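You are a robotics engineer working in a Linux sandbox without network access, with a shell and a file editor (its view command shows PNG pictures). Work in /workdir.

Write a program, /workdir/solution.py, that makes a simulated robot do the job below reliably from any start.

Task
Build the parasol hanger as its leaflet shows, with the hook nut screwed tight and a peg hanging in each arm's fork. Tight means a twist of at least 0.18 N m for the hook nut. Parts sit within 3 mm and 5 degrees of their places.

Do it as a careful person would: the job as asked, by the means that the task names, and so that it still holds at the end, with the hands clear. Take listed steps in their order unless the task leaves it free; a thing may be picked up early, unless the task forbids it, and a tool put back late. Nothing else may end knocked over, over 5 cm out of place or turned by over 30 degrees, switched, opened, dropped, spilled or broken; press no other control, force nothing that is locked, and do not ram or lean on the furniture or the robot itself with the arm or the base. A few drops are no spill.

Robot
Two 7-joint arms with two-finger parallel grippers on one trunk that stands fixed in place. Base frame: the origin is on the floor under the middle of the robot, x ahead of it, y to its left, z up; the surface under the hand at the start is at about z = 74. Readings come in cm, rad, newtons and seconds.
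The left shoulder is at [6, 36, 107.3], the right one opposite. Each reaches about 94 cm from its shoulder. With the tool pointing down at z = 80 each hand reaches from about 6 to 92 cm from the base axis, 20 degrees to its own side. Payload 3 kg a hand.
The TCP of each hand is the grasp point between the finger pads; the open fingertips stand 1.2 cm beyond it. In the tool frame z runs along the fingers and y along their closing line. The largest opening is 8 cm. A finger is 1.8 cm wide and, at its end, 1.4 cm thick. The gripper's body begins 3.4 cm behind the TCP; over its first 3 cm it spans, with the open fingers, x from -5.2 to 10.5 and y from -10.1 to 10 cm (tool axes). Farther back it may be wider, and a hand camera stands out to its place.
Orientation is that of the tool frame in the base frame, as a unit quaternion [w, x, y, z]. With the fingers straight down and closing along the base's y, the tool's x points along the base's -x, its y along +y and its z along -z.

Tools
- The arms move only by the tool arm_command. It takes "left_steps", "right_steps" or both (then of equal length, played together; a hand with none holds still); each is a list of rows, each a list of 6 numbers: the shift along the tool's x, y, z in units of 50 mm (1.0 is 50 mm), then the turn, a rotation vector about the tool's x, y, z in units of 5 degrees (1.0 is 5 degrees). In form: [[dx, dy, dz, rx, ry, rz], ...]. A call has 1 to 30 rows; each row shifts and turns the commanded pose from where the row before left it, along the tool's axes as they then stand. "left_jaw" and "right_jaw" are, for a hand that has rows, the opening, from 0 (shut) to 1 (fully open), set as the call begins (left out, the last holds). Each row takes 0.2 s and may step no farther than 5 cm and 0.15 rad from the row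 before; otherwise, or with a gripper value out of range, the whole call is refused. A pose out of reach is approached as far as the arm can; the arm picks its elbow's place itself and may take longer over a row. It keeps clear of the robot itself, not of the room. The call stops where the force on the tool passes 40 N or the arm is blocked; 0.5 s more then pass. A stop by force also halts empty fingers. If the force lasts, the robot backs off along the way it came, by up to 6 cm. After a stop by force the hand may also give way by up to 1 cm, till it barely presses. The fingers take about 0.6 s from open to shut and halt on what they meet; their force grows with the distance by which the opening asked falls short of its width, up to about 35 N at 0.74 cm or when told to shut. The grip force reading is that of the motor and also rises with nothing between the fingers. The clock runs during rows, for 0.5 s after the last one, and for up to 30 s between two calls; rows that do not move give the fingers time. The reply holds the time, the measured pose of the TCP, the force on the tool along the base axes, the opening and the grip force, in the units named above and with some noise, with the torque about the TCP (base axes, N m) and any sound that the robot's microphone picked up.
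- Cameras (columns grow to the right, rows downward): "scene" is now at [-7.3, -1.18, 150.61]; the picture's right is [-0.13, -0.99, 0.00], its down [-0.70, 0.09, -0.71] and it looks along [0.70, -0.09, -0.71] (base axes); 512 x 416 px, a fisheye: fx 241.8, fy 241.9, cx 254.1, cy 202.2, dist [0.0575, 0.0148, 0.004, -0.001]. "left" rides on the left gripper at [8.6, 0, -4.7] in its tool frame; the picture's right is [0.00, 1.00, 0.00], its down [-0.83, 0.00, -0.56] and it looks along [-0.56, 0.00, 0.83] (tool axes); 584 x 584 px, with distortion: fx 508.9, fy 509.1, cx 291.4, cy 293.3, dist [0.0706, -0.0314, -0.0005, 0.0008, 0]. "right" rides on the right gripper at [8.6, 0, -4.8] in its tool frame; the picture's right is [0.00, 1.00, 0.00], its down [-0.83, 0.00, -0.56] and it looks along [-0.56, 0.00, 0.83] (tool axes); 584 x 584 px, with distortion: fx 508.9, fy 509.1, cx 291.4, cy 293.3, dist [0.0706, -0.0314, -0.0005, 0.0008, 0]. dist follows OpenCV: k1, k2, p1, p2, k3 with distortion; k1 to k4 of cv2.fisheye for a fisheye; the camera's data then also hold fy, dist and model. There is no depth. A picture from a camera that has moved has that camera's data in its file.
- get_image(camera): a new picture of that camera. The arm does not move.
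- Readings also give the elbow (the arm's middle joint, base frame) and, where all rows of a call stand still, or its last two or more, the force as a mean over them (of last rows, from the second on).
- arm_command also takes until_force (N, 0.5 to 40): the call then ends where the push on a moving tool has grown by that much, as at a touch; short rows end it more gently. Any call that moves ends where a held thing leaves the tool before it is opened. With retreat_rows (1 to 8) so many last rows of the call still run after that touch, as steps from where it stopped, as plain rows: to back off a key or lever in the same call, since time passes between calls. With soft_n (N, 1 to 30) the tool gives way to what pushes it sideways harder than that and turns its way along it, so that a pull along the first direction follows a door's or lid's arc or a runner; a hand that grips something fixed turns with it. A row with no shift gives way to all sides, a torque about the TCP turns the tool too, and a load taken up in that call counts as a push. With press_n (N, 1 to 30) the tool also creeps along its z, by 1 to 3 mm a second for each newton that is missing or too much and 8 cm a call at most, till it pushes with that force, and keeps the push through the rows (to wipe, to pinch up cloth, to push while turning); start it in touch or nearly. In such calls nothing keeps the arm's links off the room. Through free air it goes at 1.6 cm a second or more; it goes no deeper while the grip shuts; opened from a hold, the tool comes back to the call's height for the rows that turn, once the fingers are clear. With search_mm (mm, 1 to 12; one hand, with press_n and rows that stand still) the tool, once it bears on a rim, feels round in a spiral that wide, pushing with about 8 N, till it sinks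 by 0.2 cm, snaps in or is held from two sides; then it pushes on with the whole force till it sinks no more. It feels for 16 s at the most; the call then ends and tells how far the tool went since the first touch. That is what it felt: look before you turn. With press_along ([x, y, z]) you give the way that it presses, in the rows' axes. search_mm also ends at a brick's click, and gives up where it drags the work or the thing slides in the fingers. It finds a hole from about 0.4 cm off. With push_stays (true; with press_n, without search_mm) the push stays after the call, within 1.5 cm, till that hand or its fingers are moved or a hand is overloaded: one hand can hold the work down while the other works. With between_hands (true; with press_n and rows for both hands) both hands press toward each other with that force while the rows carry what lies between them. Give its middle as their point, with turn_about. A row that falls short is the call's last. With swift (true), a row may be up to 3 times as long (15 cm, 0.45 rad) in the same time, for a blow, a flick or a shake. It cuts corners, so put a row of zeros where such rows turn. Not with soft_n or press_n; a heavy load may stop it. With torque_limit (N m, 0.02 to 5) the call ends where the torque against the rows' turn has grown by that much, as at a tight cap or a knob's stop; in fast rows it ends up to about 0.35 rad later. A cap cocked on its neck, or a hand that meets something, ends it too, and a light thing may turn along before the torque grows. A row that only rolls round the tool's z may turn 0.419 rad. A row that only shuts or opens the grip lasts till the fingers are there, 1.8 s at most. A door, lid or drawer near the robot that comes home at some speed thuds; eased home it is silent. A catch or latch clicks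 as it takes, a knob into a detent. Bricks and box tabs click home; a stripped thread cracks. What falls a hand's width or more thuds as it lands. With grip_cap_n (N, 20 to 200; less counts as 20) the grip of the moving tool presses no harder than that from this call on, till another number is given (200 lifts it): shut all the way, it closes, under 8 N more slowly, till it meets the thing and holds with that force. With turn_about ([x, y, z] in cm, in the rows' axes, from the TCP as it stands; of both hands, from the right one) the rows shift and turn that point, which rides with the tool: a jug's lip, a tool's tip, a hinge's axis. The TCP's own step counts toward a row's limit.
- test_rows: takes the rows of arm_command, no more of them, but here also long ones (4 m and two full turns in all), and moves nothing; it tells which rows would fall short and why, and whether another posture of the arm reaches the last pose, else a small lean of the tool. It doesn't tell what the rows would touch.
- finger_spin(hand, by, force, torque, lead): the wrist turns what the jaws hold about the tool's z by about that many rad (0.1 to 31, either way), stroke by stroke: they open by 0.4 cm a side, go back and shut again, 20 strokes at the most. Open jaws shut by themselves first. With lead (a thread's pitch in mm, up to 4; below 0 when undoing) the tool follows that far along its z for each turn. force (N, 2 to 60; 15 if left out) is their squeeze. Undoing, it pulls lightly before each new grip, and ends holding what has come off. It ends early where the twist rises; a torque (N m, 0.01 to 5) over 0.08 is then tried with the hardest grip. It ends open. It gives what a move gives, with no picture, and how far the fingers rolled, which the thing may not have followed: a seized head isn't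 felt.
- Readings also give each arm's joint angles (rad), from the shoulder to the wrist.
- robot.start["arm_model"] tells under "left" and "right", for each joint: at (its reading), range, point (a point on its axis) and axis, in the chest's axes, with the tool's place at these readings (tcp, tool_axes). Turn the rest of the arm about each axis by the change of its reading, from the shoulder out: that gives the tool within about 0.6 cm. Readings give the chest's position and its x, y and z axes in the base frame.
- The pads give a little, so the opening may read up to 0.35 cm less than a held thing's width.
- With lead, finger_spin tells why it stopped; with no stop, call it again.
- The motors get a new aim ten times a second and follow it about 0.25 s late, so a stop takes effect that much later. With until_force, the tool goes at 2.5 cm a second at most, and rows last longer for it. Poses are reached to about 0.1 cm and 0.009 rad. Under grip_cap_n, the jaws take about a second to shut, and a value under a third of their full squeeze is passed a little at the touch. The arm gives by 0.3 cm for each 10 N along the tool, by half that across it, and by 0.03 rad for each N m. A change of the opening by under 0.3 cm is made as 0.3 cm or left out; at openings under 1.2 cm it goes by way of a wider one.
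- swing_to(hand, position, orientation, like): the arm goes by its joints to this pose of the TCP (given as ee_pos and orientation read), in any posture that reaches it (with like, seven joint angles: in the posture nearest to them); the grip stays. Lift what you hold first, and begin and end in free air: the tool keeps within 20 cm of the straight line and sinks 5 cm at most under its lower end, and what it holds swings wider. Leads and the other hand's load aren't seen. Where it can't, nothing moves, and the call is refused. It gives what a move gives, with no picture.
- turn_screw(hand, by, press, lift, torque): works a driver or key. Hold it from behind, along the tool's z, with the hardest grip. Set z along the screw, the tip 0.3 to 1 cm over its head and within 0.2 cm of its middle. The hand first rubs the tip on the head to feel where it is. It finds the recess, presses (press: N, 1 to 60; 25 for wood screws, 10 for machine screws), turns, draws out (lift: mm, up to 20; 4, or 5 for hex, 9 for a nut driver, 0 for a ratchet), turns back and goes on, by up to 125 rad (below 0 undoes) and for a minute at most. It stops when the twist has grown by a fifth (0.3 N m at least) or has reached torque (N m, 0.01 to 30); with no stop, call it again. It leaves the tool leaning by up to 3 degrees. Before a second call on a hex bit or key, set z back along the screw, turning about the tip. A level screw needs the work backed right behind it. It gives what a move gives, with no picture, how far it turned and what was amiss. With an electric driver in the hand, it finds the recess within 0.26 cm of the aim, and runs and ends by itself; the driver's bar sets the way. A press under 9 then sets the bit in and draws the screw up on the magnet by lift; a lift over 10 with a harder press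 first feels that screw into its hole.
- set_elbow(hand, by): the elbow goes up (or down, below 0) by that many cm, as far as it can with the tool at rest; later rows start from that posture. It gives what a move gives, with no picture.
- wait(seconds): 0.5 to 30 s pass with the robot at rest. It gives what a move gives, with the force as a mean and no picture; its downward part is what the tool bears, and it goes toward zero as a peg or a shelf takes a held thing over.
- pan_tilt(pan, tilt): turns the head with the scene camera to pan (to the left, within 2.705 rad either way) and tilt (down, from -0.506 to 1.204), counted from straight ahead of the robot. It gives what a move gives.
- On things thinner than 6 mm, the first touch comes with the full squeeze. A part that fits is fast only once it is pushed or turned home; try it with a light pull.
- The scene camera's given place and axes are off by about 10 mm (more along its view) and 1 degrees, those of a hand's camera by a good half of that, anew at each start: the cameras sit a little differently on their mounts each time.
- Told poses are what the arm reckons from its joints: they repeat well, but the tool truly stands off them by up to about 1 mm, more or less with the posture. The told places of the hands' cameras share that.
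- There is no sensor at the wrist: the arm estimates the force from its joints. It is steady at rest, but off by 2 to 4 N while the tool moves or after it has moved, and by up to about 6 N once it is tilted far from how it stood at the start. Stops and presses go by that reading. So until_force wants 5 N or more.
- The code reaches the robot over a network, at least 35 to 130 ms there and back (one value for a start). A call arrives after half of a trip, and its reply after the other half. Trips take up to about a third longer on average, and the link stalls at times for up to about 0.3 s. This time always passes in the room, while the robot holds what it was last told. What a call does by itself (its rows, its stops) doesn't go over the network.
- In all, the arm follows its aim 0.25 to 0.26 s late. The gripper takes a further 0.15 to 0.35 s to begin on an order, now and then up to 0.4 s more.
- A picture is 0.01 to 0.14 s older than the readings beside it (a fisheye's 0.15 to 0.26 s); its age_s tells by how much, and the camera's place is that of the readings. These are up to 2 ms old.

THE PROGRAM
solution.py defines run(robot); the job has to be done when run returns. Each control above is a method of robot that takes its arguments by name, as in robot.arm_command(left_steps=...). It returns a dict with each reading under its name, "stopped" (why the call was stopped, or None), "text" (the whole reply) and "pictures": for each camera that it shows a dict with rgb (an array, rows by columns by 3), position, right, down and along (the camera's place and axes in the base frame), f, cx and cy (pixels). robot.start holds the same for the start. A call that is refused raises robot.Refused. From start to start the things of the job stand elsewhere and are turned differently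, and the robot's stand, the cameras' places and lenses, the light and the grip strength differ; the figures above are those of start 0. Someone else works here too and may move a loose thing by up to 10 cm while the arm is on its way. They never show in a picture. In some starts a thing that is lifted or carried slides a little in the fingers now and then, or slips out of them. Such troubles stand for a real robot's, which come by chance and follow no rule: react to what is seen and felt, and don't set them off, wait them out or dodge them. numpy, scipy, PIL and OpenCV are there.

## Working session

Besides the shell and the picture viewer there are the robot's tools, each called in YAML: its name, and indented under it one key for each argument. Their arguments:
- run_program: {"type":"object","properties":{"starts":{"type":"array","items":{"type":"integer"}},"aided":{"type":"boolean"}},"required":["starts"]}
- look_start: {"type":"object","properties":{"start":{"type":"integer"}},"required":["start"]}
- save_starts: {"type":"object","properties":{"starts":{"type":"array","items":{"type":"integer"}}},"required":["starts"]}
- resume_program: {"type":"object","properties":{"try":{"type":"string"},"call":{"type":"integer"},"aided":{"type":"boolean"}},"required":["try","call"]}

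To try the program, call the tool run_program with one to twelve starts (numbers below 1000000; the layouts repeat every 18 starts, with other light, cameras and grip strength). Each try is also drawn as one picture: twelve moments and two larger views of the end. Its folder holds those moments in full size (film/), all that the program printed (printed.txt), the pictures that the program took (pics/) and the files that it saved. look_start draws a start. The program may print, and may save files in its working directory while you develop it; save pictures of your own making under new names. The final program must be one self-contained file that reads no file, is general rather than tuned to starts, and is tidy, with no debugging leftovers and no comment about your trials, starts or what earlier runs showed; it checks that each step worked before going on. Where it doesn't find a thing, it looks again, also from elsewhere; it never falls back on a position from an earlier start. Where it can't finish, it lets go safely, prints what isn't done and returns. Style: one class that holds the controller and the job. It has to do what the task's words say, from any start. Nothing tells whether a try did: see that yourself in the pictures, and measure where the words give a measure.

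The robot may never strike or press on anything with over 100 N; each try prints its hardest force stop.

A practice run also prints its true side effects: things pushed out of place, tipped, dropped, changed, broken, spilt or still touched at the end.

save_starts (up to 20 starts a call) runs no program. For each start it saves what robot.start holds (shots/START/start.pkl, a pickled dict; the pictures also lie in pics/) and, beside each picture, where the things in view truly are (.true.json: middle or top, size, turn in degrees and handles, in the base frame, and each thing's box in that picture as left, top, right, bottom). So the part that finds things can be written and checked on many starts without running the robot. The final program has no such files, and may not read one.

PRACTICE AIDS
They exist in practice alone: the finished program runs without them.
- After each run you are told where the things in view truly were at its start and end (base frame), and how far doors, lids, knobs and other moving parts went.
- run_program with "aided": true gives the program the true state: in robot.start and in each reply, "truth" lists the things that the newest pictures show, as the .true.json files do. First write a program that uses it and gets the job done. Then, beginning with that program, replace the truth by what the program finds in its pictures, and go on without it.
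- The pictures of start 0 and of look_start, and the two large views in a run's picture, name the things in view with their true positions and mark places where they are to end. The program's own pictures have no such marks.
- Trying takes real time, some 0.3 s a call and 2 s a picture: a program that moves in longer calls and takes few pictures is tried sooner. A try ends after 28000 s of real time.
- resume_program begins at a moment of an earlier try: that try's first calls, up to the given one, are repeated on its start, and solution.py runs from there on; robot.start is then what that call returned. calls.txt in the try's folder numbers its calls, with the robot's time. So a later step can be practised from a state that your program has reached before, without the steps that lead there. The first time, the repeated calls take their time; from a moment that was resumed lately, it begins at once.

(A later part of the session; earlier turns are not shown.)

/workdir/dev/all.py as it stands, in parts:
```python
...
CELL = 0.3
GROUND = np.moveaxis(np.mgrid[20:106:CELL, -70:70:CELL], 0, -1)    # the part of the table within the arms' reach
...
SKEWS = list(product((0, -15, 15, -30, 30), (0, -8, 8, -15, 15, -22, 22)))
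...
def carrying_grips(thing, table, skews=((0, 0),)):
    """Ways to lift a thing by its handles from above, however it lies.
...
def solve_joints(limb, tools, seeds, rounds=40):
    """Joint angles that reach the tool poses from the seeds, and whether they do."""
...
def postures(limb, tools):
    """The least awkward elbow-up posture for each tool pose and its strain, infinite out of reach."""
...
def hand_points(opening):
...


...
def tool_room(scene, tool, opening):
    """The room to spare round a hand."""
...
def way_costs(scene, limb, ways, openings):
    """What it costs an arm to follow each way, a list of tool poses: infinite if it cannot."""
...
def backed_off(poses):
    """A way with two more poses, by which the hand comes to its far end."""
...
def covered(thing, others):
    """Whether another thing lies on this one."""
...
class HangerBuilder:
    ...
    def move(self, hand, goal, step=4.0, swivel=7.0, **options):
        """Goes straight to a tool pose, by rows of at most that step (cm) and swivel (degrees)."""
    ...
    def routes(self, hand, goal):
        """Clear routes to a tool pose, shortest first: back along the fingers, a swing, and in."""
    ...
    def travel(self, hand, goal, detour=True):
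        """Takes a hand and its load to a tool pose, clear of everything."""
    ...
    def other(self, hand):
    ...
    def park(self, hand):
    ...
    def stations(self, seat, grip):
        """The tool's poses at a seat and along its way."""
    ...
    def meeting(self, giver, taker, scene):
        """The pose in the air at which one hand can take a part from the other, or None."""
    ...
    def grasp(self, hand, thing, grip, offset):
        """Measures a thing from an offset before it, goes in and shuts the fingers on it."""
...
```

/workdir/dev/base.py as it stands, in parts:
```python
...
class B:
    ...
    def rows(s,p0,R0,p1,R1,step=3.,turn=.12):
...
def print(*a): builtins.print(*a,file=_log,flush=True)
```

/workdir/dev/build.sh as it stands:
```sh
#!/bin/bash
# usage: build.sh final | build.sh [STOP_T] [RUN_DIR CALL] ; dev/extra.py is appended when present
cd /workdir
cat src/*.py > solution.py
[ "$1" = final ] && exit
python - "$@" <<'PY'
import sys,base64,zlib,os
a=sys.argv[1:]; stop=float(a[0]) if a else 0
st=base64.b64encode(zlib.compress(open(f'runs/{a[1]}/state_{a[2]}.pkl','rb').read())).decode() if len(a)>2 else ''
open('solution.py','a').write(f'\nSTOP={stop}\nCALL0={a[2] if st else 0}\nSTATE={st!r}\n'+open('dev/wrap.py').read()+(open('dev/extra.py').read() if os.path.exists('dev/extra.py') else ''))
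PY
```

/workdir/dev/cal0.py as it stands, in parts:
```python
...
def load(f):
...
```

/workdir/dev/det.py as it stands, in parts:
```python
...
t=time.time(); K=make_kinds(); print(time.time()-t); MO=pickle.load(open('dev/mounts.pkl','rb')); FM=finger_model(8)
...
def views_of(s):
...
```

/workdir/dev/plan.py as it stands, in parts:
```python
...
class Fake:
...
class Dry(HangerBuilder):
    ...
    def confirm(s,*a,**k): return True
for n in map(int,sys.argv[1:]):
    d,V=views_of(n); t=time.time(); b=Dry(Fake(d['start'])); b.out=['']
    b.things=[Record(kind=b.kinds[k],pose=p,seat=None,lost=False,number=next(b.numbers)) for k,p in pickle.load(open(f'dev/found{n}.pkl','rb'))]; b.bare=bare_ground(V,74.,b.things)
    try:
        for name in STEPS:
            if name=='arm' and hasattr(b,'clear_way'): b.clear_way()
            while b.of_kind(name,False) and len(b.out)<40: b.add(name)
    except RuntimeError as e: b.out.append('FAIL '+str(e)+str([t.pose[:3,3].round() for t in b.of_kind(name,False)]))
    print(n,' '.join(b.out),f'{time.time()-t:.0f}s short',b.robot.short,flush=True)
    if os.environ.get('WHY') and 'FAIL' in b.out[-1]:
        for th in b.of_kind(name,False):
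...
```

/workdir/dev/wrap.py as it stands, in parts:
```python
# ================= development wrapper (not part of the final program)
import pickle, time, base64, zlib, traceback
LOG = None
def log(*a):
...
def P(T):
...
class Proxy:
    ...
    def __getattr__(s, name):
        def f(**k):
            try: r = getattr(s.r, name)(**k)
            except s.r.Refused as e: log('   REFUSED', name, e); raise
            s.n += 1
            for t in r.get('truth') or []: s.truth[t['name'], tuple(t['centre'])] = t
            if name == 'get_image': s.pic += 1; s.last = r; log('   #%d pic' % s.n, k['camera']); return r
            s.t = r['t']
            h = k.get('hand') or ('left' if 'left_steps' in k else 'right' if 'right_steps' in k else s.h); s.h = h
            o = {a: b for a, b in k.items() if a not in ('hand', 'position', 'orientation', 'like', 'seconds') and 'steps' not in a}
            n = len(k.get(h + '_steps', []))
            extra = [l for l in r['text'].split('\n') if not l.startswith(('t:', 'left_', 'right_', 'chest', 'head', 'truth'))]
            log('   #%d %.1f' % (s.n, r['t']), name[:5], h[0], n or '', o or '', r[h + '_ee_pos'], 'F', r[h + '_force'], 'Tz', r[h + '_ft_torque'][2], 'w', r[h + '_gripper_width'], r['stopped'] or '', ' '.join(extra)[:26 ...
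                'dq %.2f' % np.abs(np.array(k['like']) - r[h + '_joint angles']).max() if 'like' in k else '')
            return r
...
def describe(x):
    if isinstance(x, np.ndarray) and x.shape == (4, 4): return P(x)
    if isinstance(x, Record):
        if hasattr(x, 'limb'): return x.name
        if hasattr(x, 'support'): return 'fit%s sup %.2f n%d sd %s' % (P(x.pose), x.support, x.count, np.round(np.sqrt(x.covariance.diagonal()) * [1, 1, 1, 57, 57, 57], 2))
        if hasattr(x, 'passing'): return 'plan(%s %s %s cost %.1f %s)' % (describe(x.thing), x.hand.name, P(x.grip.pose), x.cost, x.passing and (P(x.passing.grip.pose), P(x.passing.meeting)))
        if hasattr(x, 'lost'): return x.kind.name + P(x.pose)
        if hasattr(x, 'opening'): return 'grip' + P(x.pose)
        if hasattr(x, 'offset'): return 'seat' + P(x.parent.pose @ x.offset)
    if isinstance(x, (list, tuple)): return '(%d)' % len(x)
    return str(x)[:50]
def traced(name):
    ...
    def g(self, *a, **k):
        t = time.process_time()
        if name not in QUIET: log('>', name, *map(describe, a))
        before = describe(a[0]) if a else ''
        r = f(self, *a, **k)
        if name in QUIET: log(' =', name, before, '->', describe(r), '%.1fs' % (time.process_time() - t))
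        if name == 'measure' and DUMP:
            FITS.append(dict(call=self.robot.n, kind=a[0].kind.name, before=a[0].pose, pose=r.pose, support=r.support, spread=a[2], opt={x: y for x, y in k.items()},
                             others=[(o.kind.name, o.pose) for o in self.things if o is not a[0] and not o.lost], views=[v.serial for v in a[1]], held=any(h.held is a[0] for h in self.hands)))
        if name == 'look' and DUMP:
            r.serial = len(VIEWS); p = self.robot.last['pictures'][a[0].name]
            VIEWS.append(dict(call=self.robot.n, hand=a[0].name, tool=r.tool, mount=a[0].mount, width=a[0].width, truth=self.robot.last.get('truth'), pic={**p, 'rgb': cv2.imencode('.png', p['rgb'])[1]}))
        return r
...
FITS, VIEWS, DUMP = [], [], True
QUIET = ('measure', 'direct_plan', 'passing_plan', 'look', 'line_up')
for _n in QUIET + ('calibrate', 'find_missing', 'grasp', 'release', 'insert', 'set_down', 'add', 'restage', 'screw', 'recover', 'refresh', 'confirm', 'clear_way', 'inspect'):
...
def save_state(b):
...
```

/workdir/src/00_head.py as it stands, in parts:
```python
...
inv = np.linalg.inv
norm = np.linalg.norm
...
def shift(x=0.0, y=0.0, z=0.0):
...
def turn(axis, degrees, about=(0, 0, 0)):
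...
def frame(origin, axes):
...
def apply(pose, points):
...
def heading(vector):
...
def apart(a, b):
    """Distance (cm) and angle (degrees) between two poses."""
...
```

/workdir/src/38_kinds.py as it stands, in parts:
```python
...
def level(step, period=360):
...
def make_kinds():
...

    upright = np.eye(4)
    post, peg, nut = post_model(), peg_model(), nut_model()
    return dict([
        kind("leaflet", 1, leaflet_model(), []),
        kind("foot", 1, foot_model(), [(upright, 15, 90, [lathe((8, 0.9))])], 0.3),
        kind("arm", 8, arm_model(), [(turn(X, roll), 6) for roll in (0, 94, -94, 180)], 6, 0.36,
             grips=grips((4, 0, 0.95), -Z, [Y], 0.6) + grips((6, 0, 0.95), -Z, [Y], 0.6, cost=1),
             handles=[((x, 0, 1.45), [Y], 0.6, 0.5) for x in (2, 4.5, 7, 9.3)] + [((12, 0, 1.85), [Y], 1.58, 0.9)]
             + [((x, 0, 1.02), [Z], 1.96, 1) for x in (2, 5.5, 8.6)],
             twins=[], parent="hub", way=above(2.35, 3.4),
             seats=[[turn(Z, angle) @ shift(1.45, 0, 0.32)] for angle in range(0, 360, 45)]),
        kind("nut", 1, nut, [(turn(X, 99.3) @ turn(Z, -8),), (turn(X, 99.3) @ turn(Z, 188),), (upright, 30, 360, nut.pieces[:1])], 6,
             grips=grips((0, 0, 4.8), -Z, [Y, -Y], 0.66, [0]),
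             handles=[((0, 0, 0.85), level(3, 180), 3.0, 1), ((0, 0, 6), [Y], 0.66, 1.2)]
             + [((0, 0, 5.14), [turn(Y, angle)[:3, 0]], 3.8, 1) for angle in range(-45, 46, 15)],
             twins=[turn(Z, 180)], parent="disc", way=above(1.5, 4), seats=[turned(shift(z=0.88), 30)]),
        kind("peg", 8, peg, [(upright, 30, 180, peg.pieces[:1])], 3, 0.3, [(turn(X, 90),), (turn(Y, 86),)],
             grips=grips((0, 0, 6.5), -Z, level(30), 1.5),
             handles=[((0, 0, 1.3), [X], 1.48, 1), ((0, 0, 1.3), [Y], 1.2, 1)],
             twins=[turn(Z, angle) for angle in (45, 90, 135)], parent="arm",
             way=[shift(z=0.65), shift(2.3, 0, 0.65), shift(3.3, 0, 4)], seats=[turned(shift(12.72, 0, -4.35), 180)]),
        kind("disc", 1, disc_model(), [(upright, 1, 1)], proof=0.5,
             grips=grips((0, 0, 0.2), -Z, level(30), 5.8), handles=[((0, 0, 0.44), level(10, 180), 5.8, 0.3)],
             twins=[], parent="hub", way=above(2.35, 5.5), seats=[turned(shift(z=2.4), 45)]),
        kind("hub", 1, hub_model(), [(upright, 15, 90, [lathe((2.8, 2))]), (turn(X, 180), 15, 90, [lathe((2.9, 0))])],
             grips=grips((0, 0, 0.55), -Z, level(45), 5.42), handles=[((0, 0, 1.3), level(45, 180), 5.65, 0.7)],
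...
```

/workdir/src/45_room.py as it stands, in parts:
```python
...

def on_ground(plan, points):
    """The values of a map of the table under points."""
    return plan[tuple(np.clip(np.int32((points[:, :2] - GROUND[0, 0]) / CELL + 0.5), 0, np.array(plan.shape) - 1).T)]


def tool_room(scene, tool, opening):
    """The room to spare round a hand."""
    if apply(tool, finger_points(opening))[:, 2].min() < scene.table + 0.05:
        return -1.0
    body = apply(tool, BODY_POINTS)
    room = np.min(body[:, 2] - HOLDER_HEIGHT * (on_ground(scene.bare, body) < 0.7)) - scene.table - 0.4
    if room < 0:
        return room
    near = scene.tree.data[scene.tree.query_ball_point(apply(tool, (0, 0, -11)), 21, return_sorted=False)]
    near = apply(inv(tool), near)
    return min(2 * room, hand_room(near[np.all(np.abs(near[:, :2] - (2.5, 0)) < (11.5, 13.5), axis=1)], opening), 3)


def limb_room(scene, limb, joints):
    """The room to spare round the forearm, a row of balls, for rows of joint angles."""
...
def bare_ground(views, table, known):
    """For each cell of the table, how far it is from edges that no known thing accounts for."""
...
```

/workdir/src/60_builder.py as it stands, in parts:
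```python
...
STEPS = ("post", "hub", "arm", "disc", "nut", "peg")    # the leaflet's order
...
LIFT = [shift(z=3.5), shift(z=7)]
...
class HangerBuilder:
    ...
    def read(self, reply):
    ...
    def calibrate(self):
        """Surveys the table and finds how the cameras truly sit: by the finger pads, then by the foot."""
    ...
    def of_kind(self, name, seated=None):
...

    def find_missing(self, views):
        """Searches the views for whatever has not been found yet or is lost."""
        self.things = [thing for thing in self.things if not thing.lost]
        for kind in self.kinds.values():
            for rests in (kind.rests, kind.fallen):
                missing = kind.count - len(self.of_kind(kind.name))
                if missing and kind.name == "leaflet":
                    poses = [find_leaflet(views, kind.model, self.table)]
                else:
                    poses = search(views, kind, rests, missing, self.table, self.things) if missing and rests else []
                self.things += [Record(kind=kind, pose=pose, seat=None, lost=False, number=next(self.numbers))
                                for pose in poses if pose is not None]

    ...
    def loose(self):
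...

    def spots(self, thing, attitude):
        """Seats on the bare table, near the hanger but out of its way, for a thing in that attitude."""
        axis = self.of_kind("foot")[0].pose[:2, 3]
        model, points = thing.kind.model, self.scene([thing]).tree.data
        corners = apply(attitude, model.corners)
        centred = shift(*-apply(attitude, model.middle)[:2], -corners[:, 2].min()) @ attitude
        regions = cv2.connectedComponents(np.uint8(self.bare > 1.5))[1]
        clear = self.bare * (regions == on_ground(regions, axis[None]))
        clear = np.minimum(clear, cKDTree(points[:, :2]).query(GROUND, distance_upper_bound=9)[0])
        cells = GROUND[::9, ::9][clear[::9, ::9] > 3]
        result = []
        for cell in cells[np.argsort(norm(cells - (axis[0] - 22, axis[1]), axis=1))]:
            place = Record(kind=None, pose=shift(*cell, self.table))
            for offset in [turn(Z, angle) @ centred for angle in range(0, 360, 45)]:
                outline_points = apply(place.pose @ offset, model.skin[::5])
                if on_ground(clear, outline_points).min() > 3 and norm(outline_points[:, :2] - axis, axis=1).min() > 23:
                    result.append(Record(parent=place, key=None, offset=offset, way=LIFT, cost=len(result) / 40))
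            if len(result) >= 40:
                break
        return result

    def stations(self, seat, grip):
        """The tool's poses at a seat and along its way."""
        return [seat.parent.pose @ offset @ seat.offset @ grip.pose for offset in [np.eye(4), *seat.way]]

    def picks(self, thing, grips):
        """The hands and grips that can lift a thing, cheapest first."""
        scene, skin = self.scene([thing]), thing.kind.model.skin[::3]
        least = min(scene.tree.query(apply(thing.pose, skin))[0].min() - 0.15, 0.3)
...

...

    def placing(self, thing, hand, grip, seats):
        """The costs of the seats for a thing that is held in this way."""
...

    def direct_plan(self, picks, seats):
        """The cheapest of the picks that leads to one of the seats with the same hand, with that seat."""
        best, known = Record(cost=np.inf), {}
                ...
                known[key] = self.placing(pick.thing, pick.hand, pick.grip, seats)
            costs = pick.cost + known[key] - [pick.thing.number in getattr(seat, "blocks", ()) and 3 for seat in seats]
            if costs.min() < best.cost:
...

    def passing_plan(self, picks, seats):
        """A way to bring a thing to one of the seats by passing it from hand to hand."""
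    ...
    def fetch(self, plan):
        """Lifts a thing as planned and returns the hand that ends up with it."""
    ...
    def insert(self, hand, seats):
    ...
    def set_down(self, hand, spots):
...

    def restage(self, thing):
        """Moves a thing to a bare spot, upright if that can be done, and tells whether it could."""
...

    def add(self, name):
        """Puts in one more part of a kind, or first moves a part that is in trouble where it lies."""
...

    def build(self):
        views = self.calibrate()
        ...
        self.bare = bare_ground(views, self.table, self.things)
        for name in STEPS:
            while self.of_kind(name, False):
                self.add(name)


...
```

```bash
cd /workdir; python - <<'EOF'
p='/workdir/src/60_builder.py'; s=open(p).read()
a=s.index('    def picks(self'); b=s.index('    def placing(')
s=s[:a]+'''    def picks(self, thing, grips, extra=()):
        """The hands and grips that can lift a thing past everything and the extra points, cheapest first."""
        if covered(thing, [other for other in self.loose() if other is not thing]):
            return []
        scene, skin = self.scene([thing], extra), thing.kind.model.skin[::3]
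        least = min(scene.tree.query(apply(thing.pose, skin))[0].min() - 0.15, 0.3)
        grips = [grip for grip in grips if tool_room(scene, thing.pose @ grip.entry, grip.opening) > 0 and least < scene.tree.query(
            apply(thing.pose @ grip.entry @ inv(grip.pose), skin), distance_upper_bound=1)[0].min()]
        ways = [backed_off([offset @ thing.pose @ grip.entry for offset in [np.eye(4), *LIFT]]) for grip in grips]
        picks = [Record(thing=thing, hand=hand, grip=grip, cost=cost + grip.cost, passing=None) for hand in self.hands if grips
                 for grip, cost in zip(grips, way_costs(scene, hand.limb, ways, [grip.opening for grip in grips]))]
        return sorted((pick for pick in picks if np.isfinite(pick.cost)), key=lambda pick: pick.cost)

    def carrying_picks(self, thing):
        """Any ways to lift a thing, with skewed grips only if there is no good one without."""
        picks = self.picks(thing, thing.kind.grips + carrying_grips(thing, self.table))
        if not picks or picks[0].cost > 6:
            picks += self.picks(thing, carrying_grips(thing, self.table, SKEWS[1:]))
        return sorted(picks, key=lambda pick: pick.cost)

    def trapped(self, thing):
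        """Whether the parts that go in before a loose thing will make it hard to lift."""
        pose, ghosts = self.of_kind("foot")[0].pose, []
        for name in STEPS[:min(STEPS.index(thing.kind.name) + (thing.kind.name == "arm"), 3)]:
            kind = self.kinds[name]
            ghosts += [apply(pose @ offsets[0], kind.model.skin) for offsets in kind.seats]
            pose = pose @ kind.seats[0][0]
        if not ghosts or norm(thing.pose[:2, 3] - pose[:2, 3]) > 45:
            return False
        picks = self.picks(thing, thing.kind.grips if thing.pose[2, 2] > 0.8 else carrying_grips(thing, self.table), ghosts)
        return not picks or picks[0].cost > (9 if thing.kind.name == "peg" else 5)

'''+s[b:]
s=s.replace('''pick.cost + known[key] - [pick.thing.number in getattr(seat, "blocks", ()) and 3 for seat in seats]''','pick.cost + known[key]')
a=s.index('    def add(self'); b=s.index('    def build(')
s=s[:a]+'''    def clear_way(self, limit):
        """Moves aside the parts that the growing hanger would trap, as far as picks under that cost allow."""
        waiting = [thing for thing in self.loose() if thing.kind.name != "peg" and self.trapped(thing)]
        while waiting:
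            options = [picks for picks in map(self.carrying_picks, waiting) if picks and picks[0].cost < limit]
            if not options:
                return
            picks = min(options, key=lambda picks: picks[0].cost)
            waiting = [thing for thing in waiting if thing is not picks[0].thing]
            self.restage(picks)

    def add(self, name):
        """Puts in one more part of a kind, or moves one to where that can be done from."""
        kind, things = self.kinds[name], self.of_kind(name, False)
        seats = self.seats(kind)
        plan = self.direct_plan([pick for thing in things for pick in self.picks(thing, kind.grips)], seats)
        for thing in things:
            if not plan and (thing.pose[2, 2] < 0.8 or name == "post"):
                plan = self.passing_plan(self.carrying_picks(thing), seats)
        if plan:
            self.insert(self.fetch(plan), seats)
        elif not any(self.restage(self.carrying_picks(thing)) for thing in things):
            raise RuntimeError(f"no {name} can be taken")

'''+s[b:]
a=s.index('    def restage(self'); b=s.index('    def clear_way(')
s=s[:a]+'''    def restage(self, picks):
        """Moves a thing by one of the picks to a bare spot, upright if it can, and tells whether it did."""
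        if not picks:
            return False
        thing = picks[0].thing
        spots = self.spots(thing, np.eye(4))
        plan = self.direct_plan(picks, spots) or self.passing_plan(picks, spots)
        if not plan:
            spots = self.spots(thing, frame((0, 0, 0), thing.pose[:3, :3]))
            plan = self.direct_plan(picks, spots)
        if plan:
            self.set_down(self.fetch(plan), spots)
        return bool(plan)

'''+s[b:]
open(p,'w').write(s)
p='/workdir/dev/plan.py'; s=open(p).read()
s=s.replace("if name=='arm' and hasattr(b,'clear_way'): b.clear_way()","if name in('post','hub'): b.clear_way(99)")
open(p,'w').write(s)
EOF
export OMP_NUM_THREADS=1 OPENBLAS_NUM_THREADS=1 WHY=1; timeout 570 python dev/plan.py 1 2 3 4 5 6 7 8 0 >/tmp/a 2>&1 & timeout 570 python dev/plan.py 10 12 13 14 15 16 17 9 11 >/tmp/b 2>&1; wait; cat /tmp/a /tmp/b
```

```text
0.6091334819793701
1  arR1* nuL>4* huL~8* poL0 huL3 arL0 arL0 arL0 arL0 arR0 arL1 arL1 arL2 FAIL no disc can be taken[array([80.,  7., 74.])] 30s short 0
   disc [80.  7. 74.] head 13 picks 0 spots 40
       left True 1 103 [-1.  -0.4 -0.4  0.6  3. ] [-0.8  2.2  5.1 25.1 30.3] True
       left True 1 133 [-1.  -0.4 -0.4 -0.8  3. ] [-0.8  2.2  5.1 25.1 30.3] True
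2  arL0* diL1* arL>4* nuR5* poL0 huL3 arL0 arL0 arR0 arL0 arL0 arR0 arL1 arL>4 diR2 nuR>1 peR1 peR1 peR0 peR1 peR0 peR2 peR3 peR3 52s short 0
3  arR1* diR~7* arL~7* poL0 arL~8* huL>1 arL0 arL0 arL0 arR0 arR0 arR0 arL1 arR2 diR2 nuL>1 peR1 peR0 peR1 peR0 peR1 peR2 peR7 peR2* peR7 62s short 0
4  arR0* arR2* nuR>3* poL0 huL3 arL0 arR0 arR0 arL0 arR1 arR2 arR4* arR0 arL1* arR1 FAIL no disc can be taken[array([77.,  1., 74.])] 31s short 0
   disc [77.  1. 74.] head 5 picks 0 spots 40
       left False 24 -104 [-0.1  0.5  0.1  2.5  3. ] [ 3.5  5.5 14.9 20.4 25.8] True
       left False 24 -105 [-0.1  0.6  0.2  2.4  3. ] [ 3.5  5.4 14.7 20.2 25.7] True
5  arR0* arR0* arR1* arL0* nuL1* arL1* poL0 arR1* arL1* huL3 arR0 arL0 arL0 arR0 arL0 arL0 arL8 arR>2dd FAIL no clear route for the left hand[array([ 53., -11.,  95.])] 39s short 0
   arm [ 53. -11.  95.] head 154 picks 16 spots 41
       left True 51 1 [2. 3. 3. 3. 3.] [17.  20.6 24.1 27.9 31.7] True
       right True 51 1 [2. 3. 3. 3. 3.] [27.5 30.6 33.7 37.3 40.7] True
6  arR1* arL1* nuR>1* poL0 arL1* huL3 arR0 arR0 arR0 arR0 arL0 arL0 arR0 arL5 diL2 nuL0 peR1 peR0 peR1 peR0 peR5 FAIL no peg can be taken[array([ 70., -16.,  75.]), array([ 65., -16.,  75.]), array([ 65., -20.,  75.])] 34s short 0
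   peg [ 70. -16.  75.] head 87 picks 0 spots 47
       right True 0 -123 [-0.4 -0.4  0.6  3.   3. ] [ 2.1  4.5 26.  32.  38. ] True
       right True 12 -123 [-0.4 -0.4  0.9  3.   3. ] [ 3.6 21.1 24.5 30.4 36.3] True
   peg [ 65. -16.  75.] head 89 picks 0 spots 47
       left True 12 -151 [-0.4 -0.4  0.7  2.5  3. ] [-0.2  3.1 25.5 31.3 37.1] True
       left True 12 29 [-0.4 -0.4  0.7  2.5  3. ] [-0.2  3.1 25.5 31.4 37.1] True
   peg [ 65. -20.  75.] head 88 picks 0 spots 47
       left True 37 -2 [-0.4 -0.4  0.   3.   3. ] [ 0.5  3.3 20.9 25.9 30.8] True
       right True 1 178 [-0.4 -0.4  1.8  3.   3. ] [ 5.3 22.6 26.1 32.1 38.1] True
7  arL0* arL3* arR4* arL~9* poL0 huL3 arL0 arL0 arR0 arL0 arL0 arR0 arR0 arR1 diL3 nuL4* nuR>1 peR1 peR1 peR1 peR1 peR1 peR2 peR7 peR7 55s short 0
8  arR0* arR0* poL0 huL3 arR0 arR0 arL0 arL0 arR0 arL0 arR0 arL3 FAIL no disc can be taken[array([46.,  5., 74.])] 17s short 0
   disc [46.  5. 74.] head 5 picks 0 spots 43
       left True 1 95 [-1.  -0.3  0.1  1.3  3. ] [11.7 15.2 18.7 24.6 30.6] True
       left True 12 95 [-1.   0.2 -0.4  0.2  3. ] [ 9.  12.6 16.1 21.9 27.8] True
0  arL0* huL~6* poL0 huL3 arR0 arL0 arR0 arR0 arL0 arL1 arL1 arL1 FAIL no disc can be taken[array([71., 13., 74.])] 21s short 0
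   disc [71. 13. 74.] head 11 picks 0 spots 41
       left True 1 161 [-0.4 -0.4 -0.4  0.7  3. ] [ 0.6  3.5 19.3 25.3 31.3] True
       left True 13 161 [-0.4 -0.4 -0.4  0.1  3. ] [ 0.9  4.2 20.7 26.6 32.4] True
0.6989827156066895
10  diL0* arL0* nuR2* poL0 huR3 arR0 arL0 arR0 arL0 arR0 arR0 arL1 arR>2 diR3 nuR>1 peR1 peR0 peR1 peR0 peR1 peR1 peR6 peR2 45s short 0
12  arL0* arL0* poL0 huL5 arL0 arL0 arR0 arL0 arL0 arR2 arR7 FAIL no arm can be taken[array([ 77., -38.,  74.])] 24s short 0
   arm [ 77. -38.  74.] head 82 picks 0 spots 41
       right False 36 82 [-0.3 -0.1  2.4  3.   3. ] [11.6 14.9 18.3 23.2 28. ] True
       right True 1 -98 [-0.4  0.3  3.   3.   3. ] [ 2.7  5.3 19.9 25.9 31.9] True
13  arL0* arL1* nuR>~11* poL0 huL3 arR0 arL0 arR0 arR0 arL0 arR2 arR2 arL4 FAIL no disc can be taken[array([92., 24., 74.])] 27s short 0
   disc [92. 24. 74.] head 5 picks 0 spots 46
       left True 36 -24 [-1.  3.  3.  3.  3.] [ 2.2  5.8  9.4 14.5 19.4] True
       left True 35 6 [-1.  3.  3.  3.  3.] [ 4.   7.5 11.  15.9 20.9] True
14  arR1* arR1* poL0 huL3 arR0 arR0 arL0 arL0 arR0 arL0 arL0 arR4 FAIL no disc can be taken[array([74., -5., 74.])] 26s short 0
   disc [74. -5. 74.] head 5 picks 0 spots 40
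       left True 1 -115 [-1.  -0.4 -0.4 -0.8  3. ] [-0.9  2.5  5.4 25.1 30.8] True
       left True 1 -85 [-1.  -0.4 -0.4 -0.8  3. ] [-0.8  1.8  4.8 25.1 28.1] True
15  arR0* diR0* arR0* arL1* nuL>3* poL0 arR1* huL3 arR0 arR0 arL0 arL0 arR0 arR0 arR1 arR1* arR1* arR1* arR1* arR1* arR1* arR1* arR1* arR1* arR1* arR1* arR1* arR1* arR1* arR1* arR1* arR1* arR1* arR1* arR1* arR1* arR1* arR1* arR1* 62s short 0
16  diL0* arL0* arL0* arR1* arL2* poL0 huL3 arR0 arL0 arL0 arR0 arL0 arR0 arL0 arL0 diR2 FAIL no nut can be taken[array([94., 29., 76.])] 59s short 0
   nut [94. 29. 76.] head 5 picks 0 spots 45
17  arR0* diL0* arL1* arR1* nuL1* poL0 huL3 arL0 arR0 arR0 arR0 arR0 arL0 arR1 arL2 diL3 nuL>1 peR1 peR0 peR1 peR0 peR1 peR0 peR2 peR2 50s short 0
9  arL0* arL2* diL5* arL~7* poL0 huL3 arL0 arR0 arR0 arL0 arL0 arR0 arL0 arL0 diL2 nuL>1 peR1 peR0 peR1 peR0 peR2 peR4 peR10 FAIL no peg can be taken[array([77., -9., 75.])] 61s short 0
   peg [77. -9. 75.] head 100 picks 0 spots 40
       right True 12 -50 [-0.3 -0.3  2.5  3.   3. ] [20.1 23.5 27.  32.9 34.5] True
       right True 0 -140 [-0.4 -0.4 -0.2  3.   3. ] [ 5.  23.  26.5 32.5 38.5] True
11  diR0* arL1* arL3* poL0 huR3 arL0 arL0 arR0 arR0 arL0 arL0 arR0 arL1 diL2 nuL>1 peR1 peR0 peR1 peR0 peR0* peR0 peR0 peR2 peR1 47s short 0
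```

```bash
cd /workdir; python - <<'EOF'
p='/workdir/src/60_builder.py'; s=open(p).read()
s=s.replace('''                self.things += [Record(kind=kind, pose=pose, seat=None, lost=False, number=next(self.numbers))
                                for pose in poses if pose is not None]''','''                self.things += [Record(kind=kind, pose=self.grounded(kind, pose), seat=None, lost=False, number=next(self.numbers))
                                for pose in poses if pose is not None]''')
s=s.replace('''    def find_missing(self''','''    def grounded(self, kind, pose):
        """A measured pose, raised if it reaches into the table."""
        return shift(z=max(self.table - apply(pose, kind.model.corners)[:, 2].min(), 0)) @ pose

    def find_missing(self''')
open(p,'w').write(s)
p='/workdir/src/45_room.py'; s=open(p).read()
s=s.replace("scene.table + 0.05:","scene.table - 0.15:"); open(p,'w').write(s)
p='/workdir/dev/plan.py'; s=open(p).read()
s=s.replace("pose=p,seat=None","pose=b.grounded(b.kinds[k],p),seat=None"); open(p,'w').write(s)
EOF
cat > dev/t.py <<'EOF'
src=open('dev/plan.py').read(); exec(src[:src.index('for n in map')])
def setup(n):
    d,V=views_of(n); b=Dry(Fake(d['start'])); b.out=['']
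    b.things=[Record(kind=b.kinds[k],pose=b.grounded(b.kinds[k],p),seat=None,lost=False,number=next(b.numbers)) for k,p in pickle.load(open(f'dev/found{n}.pkl','rb'))]; b.bare=bare_ground(V,74.,b.things)
    return b
def near(b,name,xy): return min(b.of_kind(name),key=lambda t:norm(t.pose[:2,3]-xy))
def why(b,th,G,top=4):
    sc=b.scene([th]); rows=[]
    for h in b.hands:
        W0=np.array([th.pose@g.entry for g in G]); Q,C=postures(h.limb,W0)
        for g,q,c in zip(G,Q,C):
            if not np.isfinite(c): continue
            W=np.array(backed_off([o@th.pose@g.entry for o in [np.eye(4),*LIFT]])); q,ok=solve_joints(h.limb,W,np.tile(q,(5,1)),20)
            tr=np.array([tool_room(sc,w,g.opening) for w in W]); lr=limb_room(sc,h.limb,q)
            sw=sc.tree.query(apply(th.pose@g.entry@inv(g.pose),th.kind.model.skin))[0].min()
            rows.append((min(tr.min(),lr.min())-2*(not ok.all()),h.name,W[0][:3,3].round(1),W[0][:3,2].round(2),round(heading(W[0][:3,0])),tr.round(1),lr.round(1),ok.all(),round(sw,2),round(g.cost,1)))
    print(len(G),len(rows))
    for r in sorted(rows,key=lambda r:-r[0])[:top]: print('      ',*r[1:])
if sys.argv[1]=='a':
    b=setup(12); th=near(b,'arm',(77,-38)); why(b,th,carrying_grips(th,74.,SKEWS))
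    b=setup(16); b.things=[t for t in b.things if t.kind.name!='post']; th=near(b,'nut',(94,32)); G=carrying_grips(th,74.,SKEWS); why(b,th,G)
    print(sorted({(g.width,round(heading((th.pose@g.entry)[:3,1]))) for g in G if g.width>3.5}))
    print([ (t.kind.name,t.pose[:3,3].round(1)) for t in b.things[:2]], th.pose.round(2))
else:
    b=setup(15); b.add('post'); b.add('hub'); k=b.kinds['arm']; th=b.of_kind('arm')[0]
    for h in b.hands:
        for g in k.grips[:5]: print(h.name,b.placing(th,h,g,b.seats(k)).round(1))
EOF
export OMP_NUM_THREADS=1 OPENBLAS_NUM_THREADS=1; python dev/t.py a > /tmp/a 2>&1 & python dev/t.py b; wait; cat /tmp/a
```

```text
1.0920023918151855
left [0.7 0.5 0.2 0.2 0.  0.1 0.2 0.2]
left [1.  0.4 0.2 0.2 0.1 0.1 0.2 0.2]
left [0.1 0.4 0.  0.  0.  0.  0.  0. ]
left [0.1 0.4 0.1 0.  0.  inf inf 0. ]
left [0.1 0.3 0.3 0.1 0.  inf inf 0. ]
right [0.2 0.1 0.2 0.2 0.9 0.1 0.2 0.2]
right [0.2 0.1 0.2 0.2 1.2 0.1 0.2 0.2]
right [0.  0.  0.  0.1 0.4 0.  inf inf]
right [inf 0.  0.1 0.1 0.1 0.  inf inf]
right [inf 0.1 0.2 0.1 0.1 0.  inf inf]
1.0490310192108154
1413 1214
       right [ 77.4 -36.4  76.5] [-0.14  0.38 -0.91] 112 [0.4 1.2 3.  3.  3. ] [13.6 17.1 20.6 26.  31.4] True 0.05 7.9
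       right [ 77.9 -36.6  76.7] [-0.15  0.5  -0.85] 58 [0.3 2.7 3.  3.  3. ] [13.4 16.9 20.3 25.3 30.3] True 0.25 7.2
       right [ 77.3 -36.4  76.5] [-0.11  0.59 -0.8 ] 118 [0.1 1.1 3.  3.  3. ] [12.2 15.7 19.1 23.8 28.5] True 0.12 9.9
       right [ 77.7 -36.4  76.5] [-0.12  0.61 -0.78] 72 [-0.   0.9  3.   3.   3. ] [12.  15.4 18.9 23.5 28. ] True 2.73 6.7
678 0
[(3.8, -175), (3.8, -161), (3.8, -160), (3.8, -146), (3.8, -145), (3.8, -25), (3.8, -10), (3.8, 5), (3.8, 19), (3.8, 20), (3.8, 34), (3.8, 35), (3.8, 155), (3.8, 170)]
[('leaflet', array([86.2,  5.4, 74. ])), ('foot', array([66.1,  6. , 74.2]))] [[ 0.99  0.16 -0.07 94.22]
 [ 0.09 -0.15  0.98 28.69]
 [ 0.15 -0.98 -0.16 75.81]
 [ 0.    0.    0.    1.  ]]
```

```bash
cd /workdir; python - <<'EOF'
p='/workdir/src/38_kinds.py'; s=open(p).read()
s=s.replace('''handles=[((x, 0, 1.45), [Y], 0.6, 0.5) for x in (2, 4.5, 7, 9.3)] + [((12, 0, 1.85), [Y], 1.58, 0.9)]
             + [((x, 0, 1.02), [Z], 1.96, 1) for x in (2, 5.5, 8.6)],''','''handles=[((x, 0, 1.45), [Y], 0.6, 0.5) for x in (2.2, 4.5, 7, 9.3)]
             + [((0.3, 0, 1.45), [Y], 1.03, 0.5), ((12, 0, 1.85), [Y], 1.58, 0.9)]
             + [((x, 0, 1.02), [Z], 1.96, 1) for x in (2, 5.5, 8.6)],''')
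s=s.replace("grips=grips((0, 0, 6.5), -Z, level(30), 1.5),","grips=grips((0, 0, 6.5), -Z, level(30), 1.5, (0, 20, 40, 55)),")
open(p,'w').write(s)
s=open('/workdir/dev/t.py').read(); open('/workdir/dev/why.py','w').write(s[:s.index('if sys.argv[1]')])
EOF
cat > dev/t.py <<'EOF'
exec(open('dev/why.py').read())
if sys.argv[1]=='a':
    b=setup(15); b.clear_way(99); b.add('post'); b.clear_way(99); b.add('hub'); k=b.kinds['arm']
    for i in range(7): b.add('arm')
    th=b.of_kind('arm',False)[0]; print(b.out,th.pose.round(2),[ (p.hand.name,round(p.cost,1)) for p in b.picks(th,k.grips)])
    for h in b.hands: print(h.name,[b.placing(th,h,g,b.seats(k)).round(1) for g in k.grips])
    s=b.seats(k)[0]; print((s.parent.pose@s.offset).round(2)); sc=b.scene([th])
    print([round(tool_room(sc,w,2.4),2) for w in b.stations(s,k.grips[0])],[(t.kind.name,t.pose[:3,3].round()) for t in b.loose() if t.kind.name!='peg'])
else:
    b=setup(5); b.add('post'); b.add('hub'); th=[t for t in b.of_kind('arm') if t.pose[2,2]<.8][0]
    pl=b.passing_plan(b.carrying_picks(th),b.seats(th.kind)); h=pl.hand; b.park(b.other(h)); b.grasp(h,th,pl.grip,LIFT[-1]); b.move(h,LIFT[-1]@h.pose); t=pl.passing
    b.travel(h,t.meeting@h.grip.pose); H=t.hand; goal=th.pose@t.grip.pose@shift(z=-7)
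    print(h.name,h.pose.round(2),goal.round(2),postures(H.limb,[goal]),len(list(b.routes(H,goal))))
    sc=b.scene([],[apply(h.pose,hand_points(h.width))])
    print([round(tool_room(sc,goal@shift(z=-d),2.4),2) for d in (-7,0,4,8,13)],limb_room(sc,H.limb,postures(H.limb,[goal])[0]))
EOF
export OMP_NUM_THREADS=1 OPENBLAS_NUM_THREADS=1; python dev/t.py a > /tmp/a 2>&1 & python dev/t.py b; wait; cat /tmp/a
```

```text
1.1308138370513916
left [[  0.92  -0.39  -0.    44.  ]
 [ -0.27  -0.62  -0.74 -10.  ]
 [  0.29   0.68  -0.67  88.  ]
 [  0.     0.     0.     1.  ]] [[ -0.98   0.22  -0.    46.99]
 [  0.14   0.66   0.74 -18.02]
 [  0.17   0.72  -0.67  93.88]
 [  0.     0.     0.     1.  ]] (array([[ 0.213, -0.045, -0.021,  2.583,  1.216,  0.888, -0.543]]), array([0.239])) 66
[np.float64(1.13), 3, 3, 3, 3] [28.418]
0.9866077899932861
['', 'arR0*', 'diR0*', 'arR0*', 'arL1*', 'nuL>3*', 'poL0', 'arL1*', 'huL3', 'arR0', 'arR0', 'arL0', 'arL0', 'arR0', 'arR0', 'arR1'] [[ 0.   -1.    0.   30.8 ]
 [ 1.    0.    0.   -1.49]
 [ 0.    0.    1.   73.86]
 [ 0.    0.    0.    1.  ]] []
left [array([0.2]), array([0.5]), array([0.4]), array([0.1]), array([0.2]), array([1.]), array([inf]), array([0.]), array([0.]), array([inf])]
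right [array([1.]), array([1.5]), array([0.8]), array([0.1]), array([0.3]), array([1.8]), array([inf]), array([0.3]), array([0.1]), array([0.2])]
[[ 0.    1.    0.   60.94]
 [-1.    0.    0.    4.6 ]
 [ 0.   -0.    1.   88.84]
 [ 0.    0.    0.    1.  ]]
[np.float64(1.45), 3, 3] [('arm', array([31., -1., 74.])), ('nut', array([36.,  6., 74.])), ('disc', array([23.,  6., 74.]))]
```

```bash
cd /workdir; python - <<'EOF'
p='/workdir/src/60_builder.py'; s=open(p).read()
a=s.index('    def spots(self'); b=s.index('    def stations(')
s=s[:a]+'''    def spots(self, thing, attitude):
        """Seats on the bare table for a thing in that attitude: near the hanger, but out of everything's way."""
        axis = self.of_kind("foot")[0].pose[:2, 3]
        model, points = thing.kind.model, self.scene([thing]).tree.data
        corners = apply(attitude, model.corners)
        centred = shift(*-apply(attitude, model.middle)[:2], -corners[:, 2].min()) @ attitude
        regions = cv2.connectedComponents(np.uint8(self.bare > 1.5))[1]
        clear = np.minimum(self.bare * (regions == on_ground(regions, axis[None])), distance_map(points))
        elbow_room = distance_map(points[(points[:, 2] > self.table + 4) | (np.ptp(corners[:, 2]) > 4)])
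        options = []
        for cell, angle in product(GROUND[::9, ::9][clear[::9, ::9] > 3], range(0, 360, 45)):
            skin = apply(shift(*cell) @ turn(Z, angle) @ centred, model.skin[::5])
            if on_ground(clear, skin).min() > 3 and norm(skin[:, :2] - axis, axis=1).min() > 23:
                cost = norm(cell - (axis[0] - 18, axis[1])) / 10 + max(12 - on_ground(elbow_room, skin).min(), 0) / 2
                options.append(Record(parent=Record(kind=None, pose=shift(*cell, self.table)), key=None,
                                      offset=turn(Z, angle) @ centred, way=LIFT, cost=cost))
        return sorted(options, key=lambda option: option.cost)[:160:3]

'''+s[b:]
open(p,'w').write(s)
p='/workdir/src/45_room.py'; s=open(p).read()
s=s.replace('''def tool_room(''','''def distance_map(points):
    """For each cell of the table, how far it is from the nearest cell under one of the points."""
    free = np.ones(GROUND.shape[:2], np.uint8)
    free[cells_under(points)] = 0
    return cv2.distanceTransform(free, cv2.DIST_L2, 3) * CELL


def tool_room(''')
s=s.replace('''def on_ground(plan, points):
    """The values of a map of the table under points."""
    return plan[tuple(np.clip(np.int32((points[:, :2] - GROUND[0, 0]) / CELL + 0.5), 0, np.array(plan.shape) - 1).T)]
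''','''def cells_under(points):
    return tuple(np.clip(np.int32((points[:, :2] - GROUND[0, 0]) / CELL + 0.5), 0, np.array(GROUND.shape[:2]) - 1).T)
''')
s=s.replace("on_ground(scene.bare, body)","scene.bare[cells_under(body)]")
open(p,'w').write(s)
p='/workdir/src/60_builder.py'; s=open(p).read()
s=s.replace("on_ground(regions, axis[None])","regions[cells_under(axis[None])]").replace("on_ground(clear, skin)","clear[cells_under(skin)]").replace("on_ground(elbow_room, skin)","elbow_room[cells_under(skin)]")
s=s.replace('''        if not ghosts or norm(thing.pose[:2, 3] - pose[:2, 3]) > 45:
            return False
        picks = self.picks(thing, thing.kind.grips if thing.pose[2, 2] > 0.8 else carrying_grips(thing, self.table), ghosts)
        return not picks or picks[0].cost > (9 if thing.kind.name == "peg" else 5)
''','''        distance = norm(thing.pose[:2, 3] - pose[:2, 3])
        if not ghosts or distance > 45:
            return False
        gone = [other for other in self.of_kind("peg") if other.kind is thing.kind and norm(other.pose[:2, 3] - pose[:2, 3]) > distance]
        picks = self.picks(thing, thing.kind.grips if thing.pose[2, 2] > 0.8 else carrying_grips(thing, self.table), ghosts, gone)
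        return not picks or picks[0].cost > (8 if thing.kind.name == "peg" else 5)
''')
s=s.replace("def picks(self, thing, grips, extra=()):","def picks(self, thing, grips, extra=(), without=()):").replace("scene, skin = self.scene([thing], extra)","scene, skin = self.scene([thing, *without], extra)")
s=s.replace('''if thing.kind.name != "peg" and self.trapped(thing)]''','''if self.trapped(thing)]''')
s=s.replace('''        kind, things = self.kinds[name], self.of_kind(name, False)
        seats = self.seats(kind)
''','''        kind, things = self.kinds[name], self.of_kind(name, False)
        seats = self.seats(kind)
        for seat in seats:
            seat.cost = sum(max(25 - apart(seat.parent.pose @ seat.offset, thing.pose)[0], 0) for thing in things) / 10
''')
open(p,'w').write(s)
p='/workdir/dev/plan.py'; s=open(p).read()
s=s.replace("    except RuntimeError as e: b.out","    except RuntimeError as e:\n        import traceback; b.out.append(str([f.name+str(f.lineno) for f in traceback.extract_tb(e.__traceback__)][2:]))\n        b.out"); open(p,'w').write(s)
EOF
export OMP_NUM_THREADS=1 OPENBLAS_NUM_THREADS=1 WHY=1; timeout 570 python dev/plan.py 1 2 3 4 5 6 7 8 0 >/tmp/a 2>&1 & timeout 570 python dev/plan.py 10 12 13 14 15 17 9 11 >/tmp/b 2>&1; wait; cat /tmp/a /tmp/b
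```

```text
0.6903798580169678
1  diL3* arR2* huL~11* poL1 huL3 arL0 arL0 arL0 arR1 arL1 arL1 arR0 arR1 diR2 nuL>5* nuL1 peR1 peR0 peR1 peR2 peR3 peR5 peL7 peR1* peL1 79s short 0
2  arL1* diL2* arL>4* nuR7* poL0 huL3 arL0 arL0 arR0 arL0 arR0 arR0 arL0 arL>4 diL2 nuR>1 peR1 peR1 peR0 peR2 peR3 peR2 peR5 peR4 99s short 0
3  arR2* arL~7* diR~8* poL0 arL~10* huL>1 arL0 arL0 arL0 arR0 arR0 arL0 arR0 arR2 diR2 nuL>1 peR1 peR0 peR1 peR2 peR4 peR4 peR6* peL1 peR3* peR7 94s short 0
4  arR1* nuR>2* arR3* poL0 huL3 arR1 arR1 arL1 arL1 arR1 arR2 arR5* arR1 arL2* arR1dd [] FAIL no disc can be taken[array([77.,  1., 74.])] 55s short 0
   disc [77.  1. 74.] head 5 picks 0 spots 54
       left False 24 -104 [-0.1  0.5  0.1  2.4  3. ] [ 3.5  5.5 14.9 20.4 25.8] True
       left False 24 -105 [-0.1  0.6  0.2  2.4  3. ] [ 3.4  5.4 14.7 20.2 25.7] True
5  arL1* arR1* arL2* arR2* nuL4* arL2* poL0 huL3 arL0 arL0 arR0 arR0 arL0 arL0 arL0 arR>2dd ['fetch30', 'fetch1217', 'grasp28', 'grasp1185', 'travel34', 'travel954', 'travel34', 'travel952'] FAIL no clear route for the left hand[array([ 53., -11.,  95.])] 60s short 0
   arm [ 53. -11.  95.] head 154 picks 16 spots 54
       left True 46 -17 [3 3 3 3 3] [21.5 25.  28.6 32.7 36.7] True
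       left True 48 -8 [3 3 3 3 3] [19.4 22.8 26.2 30.  33.8] True
6  arR2* arL2* nuL>1* peR4* peL3* peR4* poL0 huL3 arL0 arR0 arL0 arR0 arR0 arR0 arR0 arL0 diL2 nuR0 peL0 peR0 peR0 peR1 peR1 peR3 peR3 peR7 68s short 0
7  arL1* arL5* arR5* arL~11* poL0 huL3 arL0 arR0 arL0 arR0 arL0 arR0 arR0 arR1 diL3 nuL5* nuR>1 peR1 peR1 peR2 peR3 peR3 peR3 peR9 peR7 96s short 0
0.8025078773498535
10  diL1* arL2* nuR4* poL0 huR3 arR0 arL0 arR0 arL0 arR0 arR0 arL1 arR>2 diR2 nuR>1 peR1 peR0 peR1 peR1 peR2 peR1 peR1 peR2 69s short 0
12  arL1* arL1* arR~11* poL0 huL5 arL0 arL0 arR0 arL0 arR0 arR0 arL0 arR2 diL2 nuL>1 peR1 peR0 peR1 peR1 peR2 peR5 peR9 peR2* peR1 70s short 0
13  arL1* arL2* nuR>~9* poL1 huL3 arR0 arR0 arR0 arR0 arL0 arR1 arR2 arR4dd [] FAIL no disc can be taken[array([92., 24., 74.])] 65s short 0
   disc [92. 24. 74.] head 5 picks 0 spots 54
       left True 35 6 [-1.7  3.   3.   3.   3. ] [ 4.1  7.6 11.1 16.1 21. ] True
       left False 36 -24 [-1.8  3.   3.   3.   3. ] [ 2.3  5.9  9.5 14.7 19.6] True
14  arR2* arR3* diR3* poL1 huL3 arR0 arR0 arL1 arL0 arR1 arL1 arL1 arL3 diR3 nuL>1 peR1 peR1 peR0 peR2 peR2 peR2 peR6 peR10 72s short 0
15  arR1* diR2* arR2* arL3* nuL>3* peL6* poL0 huL3 arR0 arR0 arL0 arR0 arR0 arR0 arR0 arL1 diR2 nuR0d ['insert1240', 'line_up1229', 'travel34', 'travel953', 'travel34', 'travel952'] FAIL no clear route for the right hand[array([25., 35., 81.])] 82s short 0
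   nut [25. 35. 81.] head 180 picks 47 spots 54
       left False 52 -82 [3 3 3 3 3] [17.2 20.2 23.3 26.7 30.4] True
       left False 52 -79 [3 3 3 3 3] [17.2 20.1 23.2 26.6 30.3] True
17  arR1* diL2* arR2* arR4* nuL4* poL0 huL3 arR0 arR0 arL0 arR0 arL0 arR0 arR1 arL2 diR2 nuL>1 peR1 peR0 peR1 peR1 peR2 peR1 peR3 peR1 81s short 0
9  arL1* arL2* peR5* arR~9* poL0 huL3 arL0 arR0 arL0 arL0 arR0 arL0 arR0 arL1 diL3 nuL>1 peL0 peR1 peR1 peR2 peR4 peR5 peR4 peR7* peL1 88s short 0
```

```bash
cd /workdir; python - <<'EOF'
p='/workdir/src/60_builder.py'; s=open(p).read()
s=s.replace('''        for name in STEPS:
            while self.of_kind(name, False):''','''        for name in STEPS:
            if name in ("post", "hub"):
                self.clear_way(99)
            while self.of_kind(name, False):''')
open(p,'w').write(s)
p='/workdir/dev/wrap.py'; s=open(p).read()
s=s.replace("import pickle, time, base64, zlib, traceback","import pickle, time, base64, zlib, traceback, warnings\nwarnings.simplefilter('ignore')")
s=s.replace("('t:', 'left_', 'right_', 'chest', 'head', 'truth')","('t:', 'left_', 'right_', 'chest', 'head', 'truth', 'left joints', 'right joints')")
s=s.replace("    return str(x)[:50]","    if isinstance(x, Record): return ''\n    return str(x)[:50]")
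s=s.replace("QUIET = ('measure', 'direct_plan', 'passing_plan', 'look', 'line_up')","QUIET = ('measure', 'direct_plan', 'passing_plan', 'look', 'line_up')")
s=s.replace("        if name in QUIET: log(","        if name in QUIET and name != 'look': log(")
open(p,'w').write(s)
EOF
cat > dev/extra.py <<'EOF'
def MAIN(b):
    views = b.calibrate(); b.find_missing(views); b.bare = bare_ground(views, b.table, b.things)
    log('table',b.table,[P(inv(h.told)@h.mount) for h in b.hands])
    for n in ('post','hub','arm','arm'): b.add(n)
    save_state(b)
EOF
dev/build.sh 0
```

```text
(no output)
```

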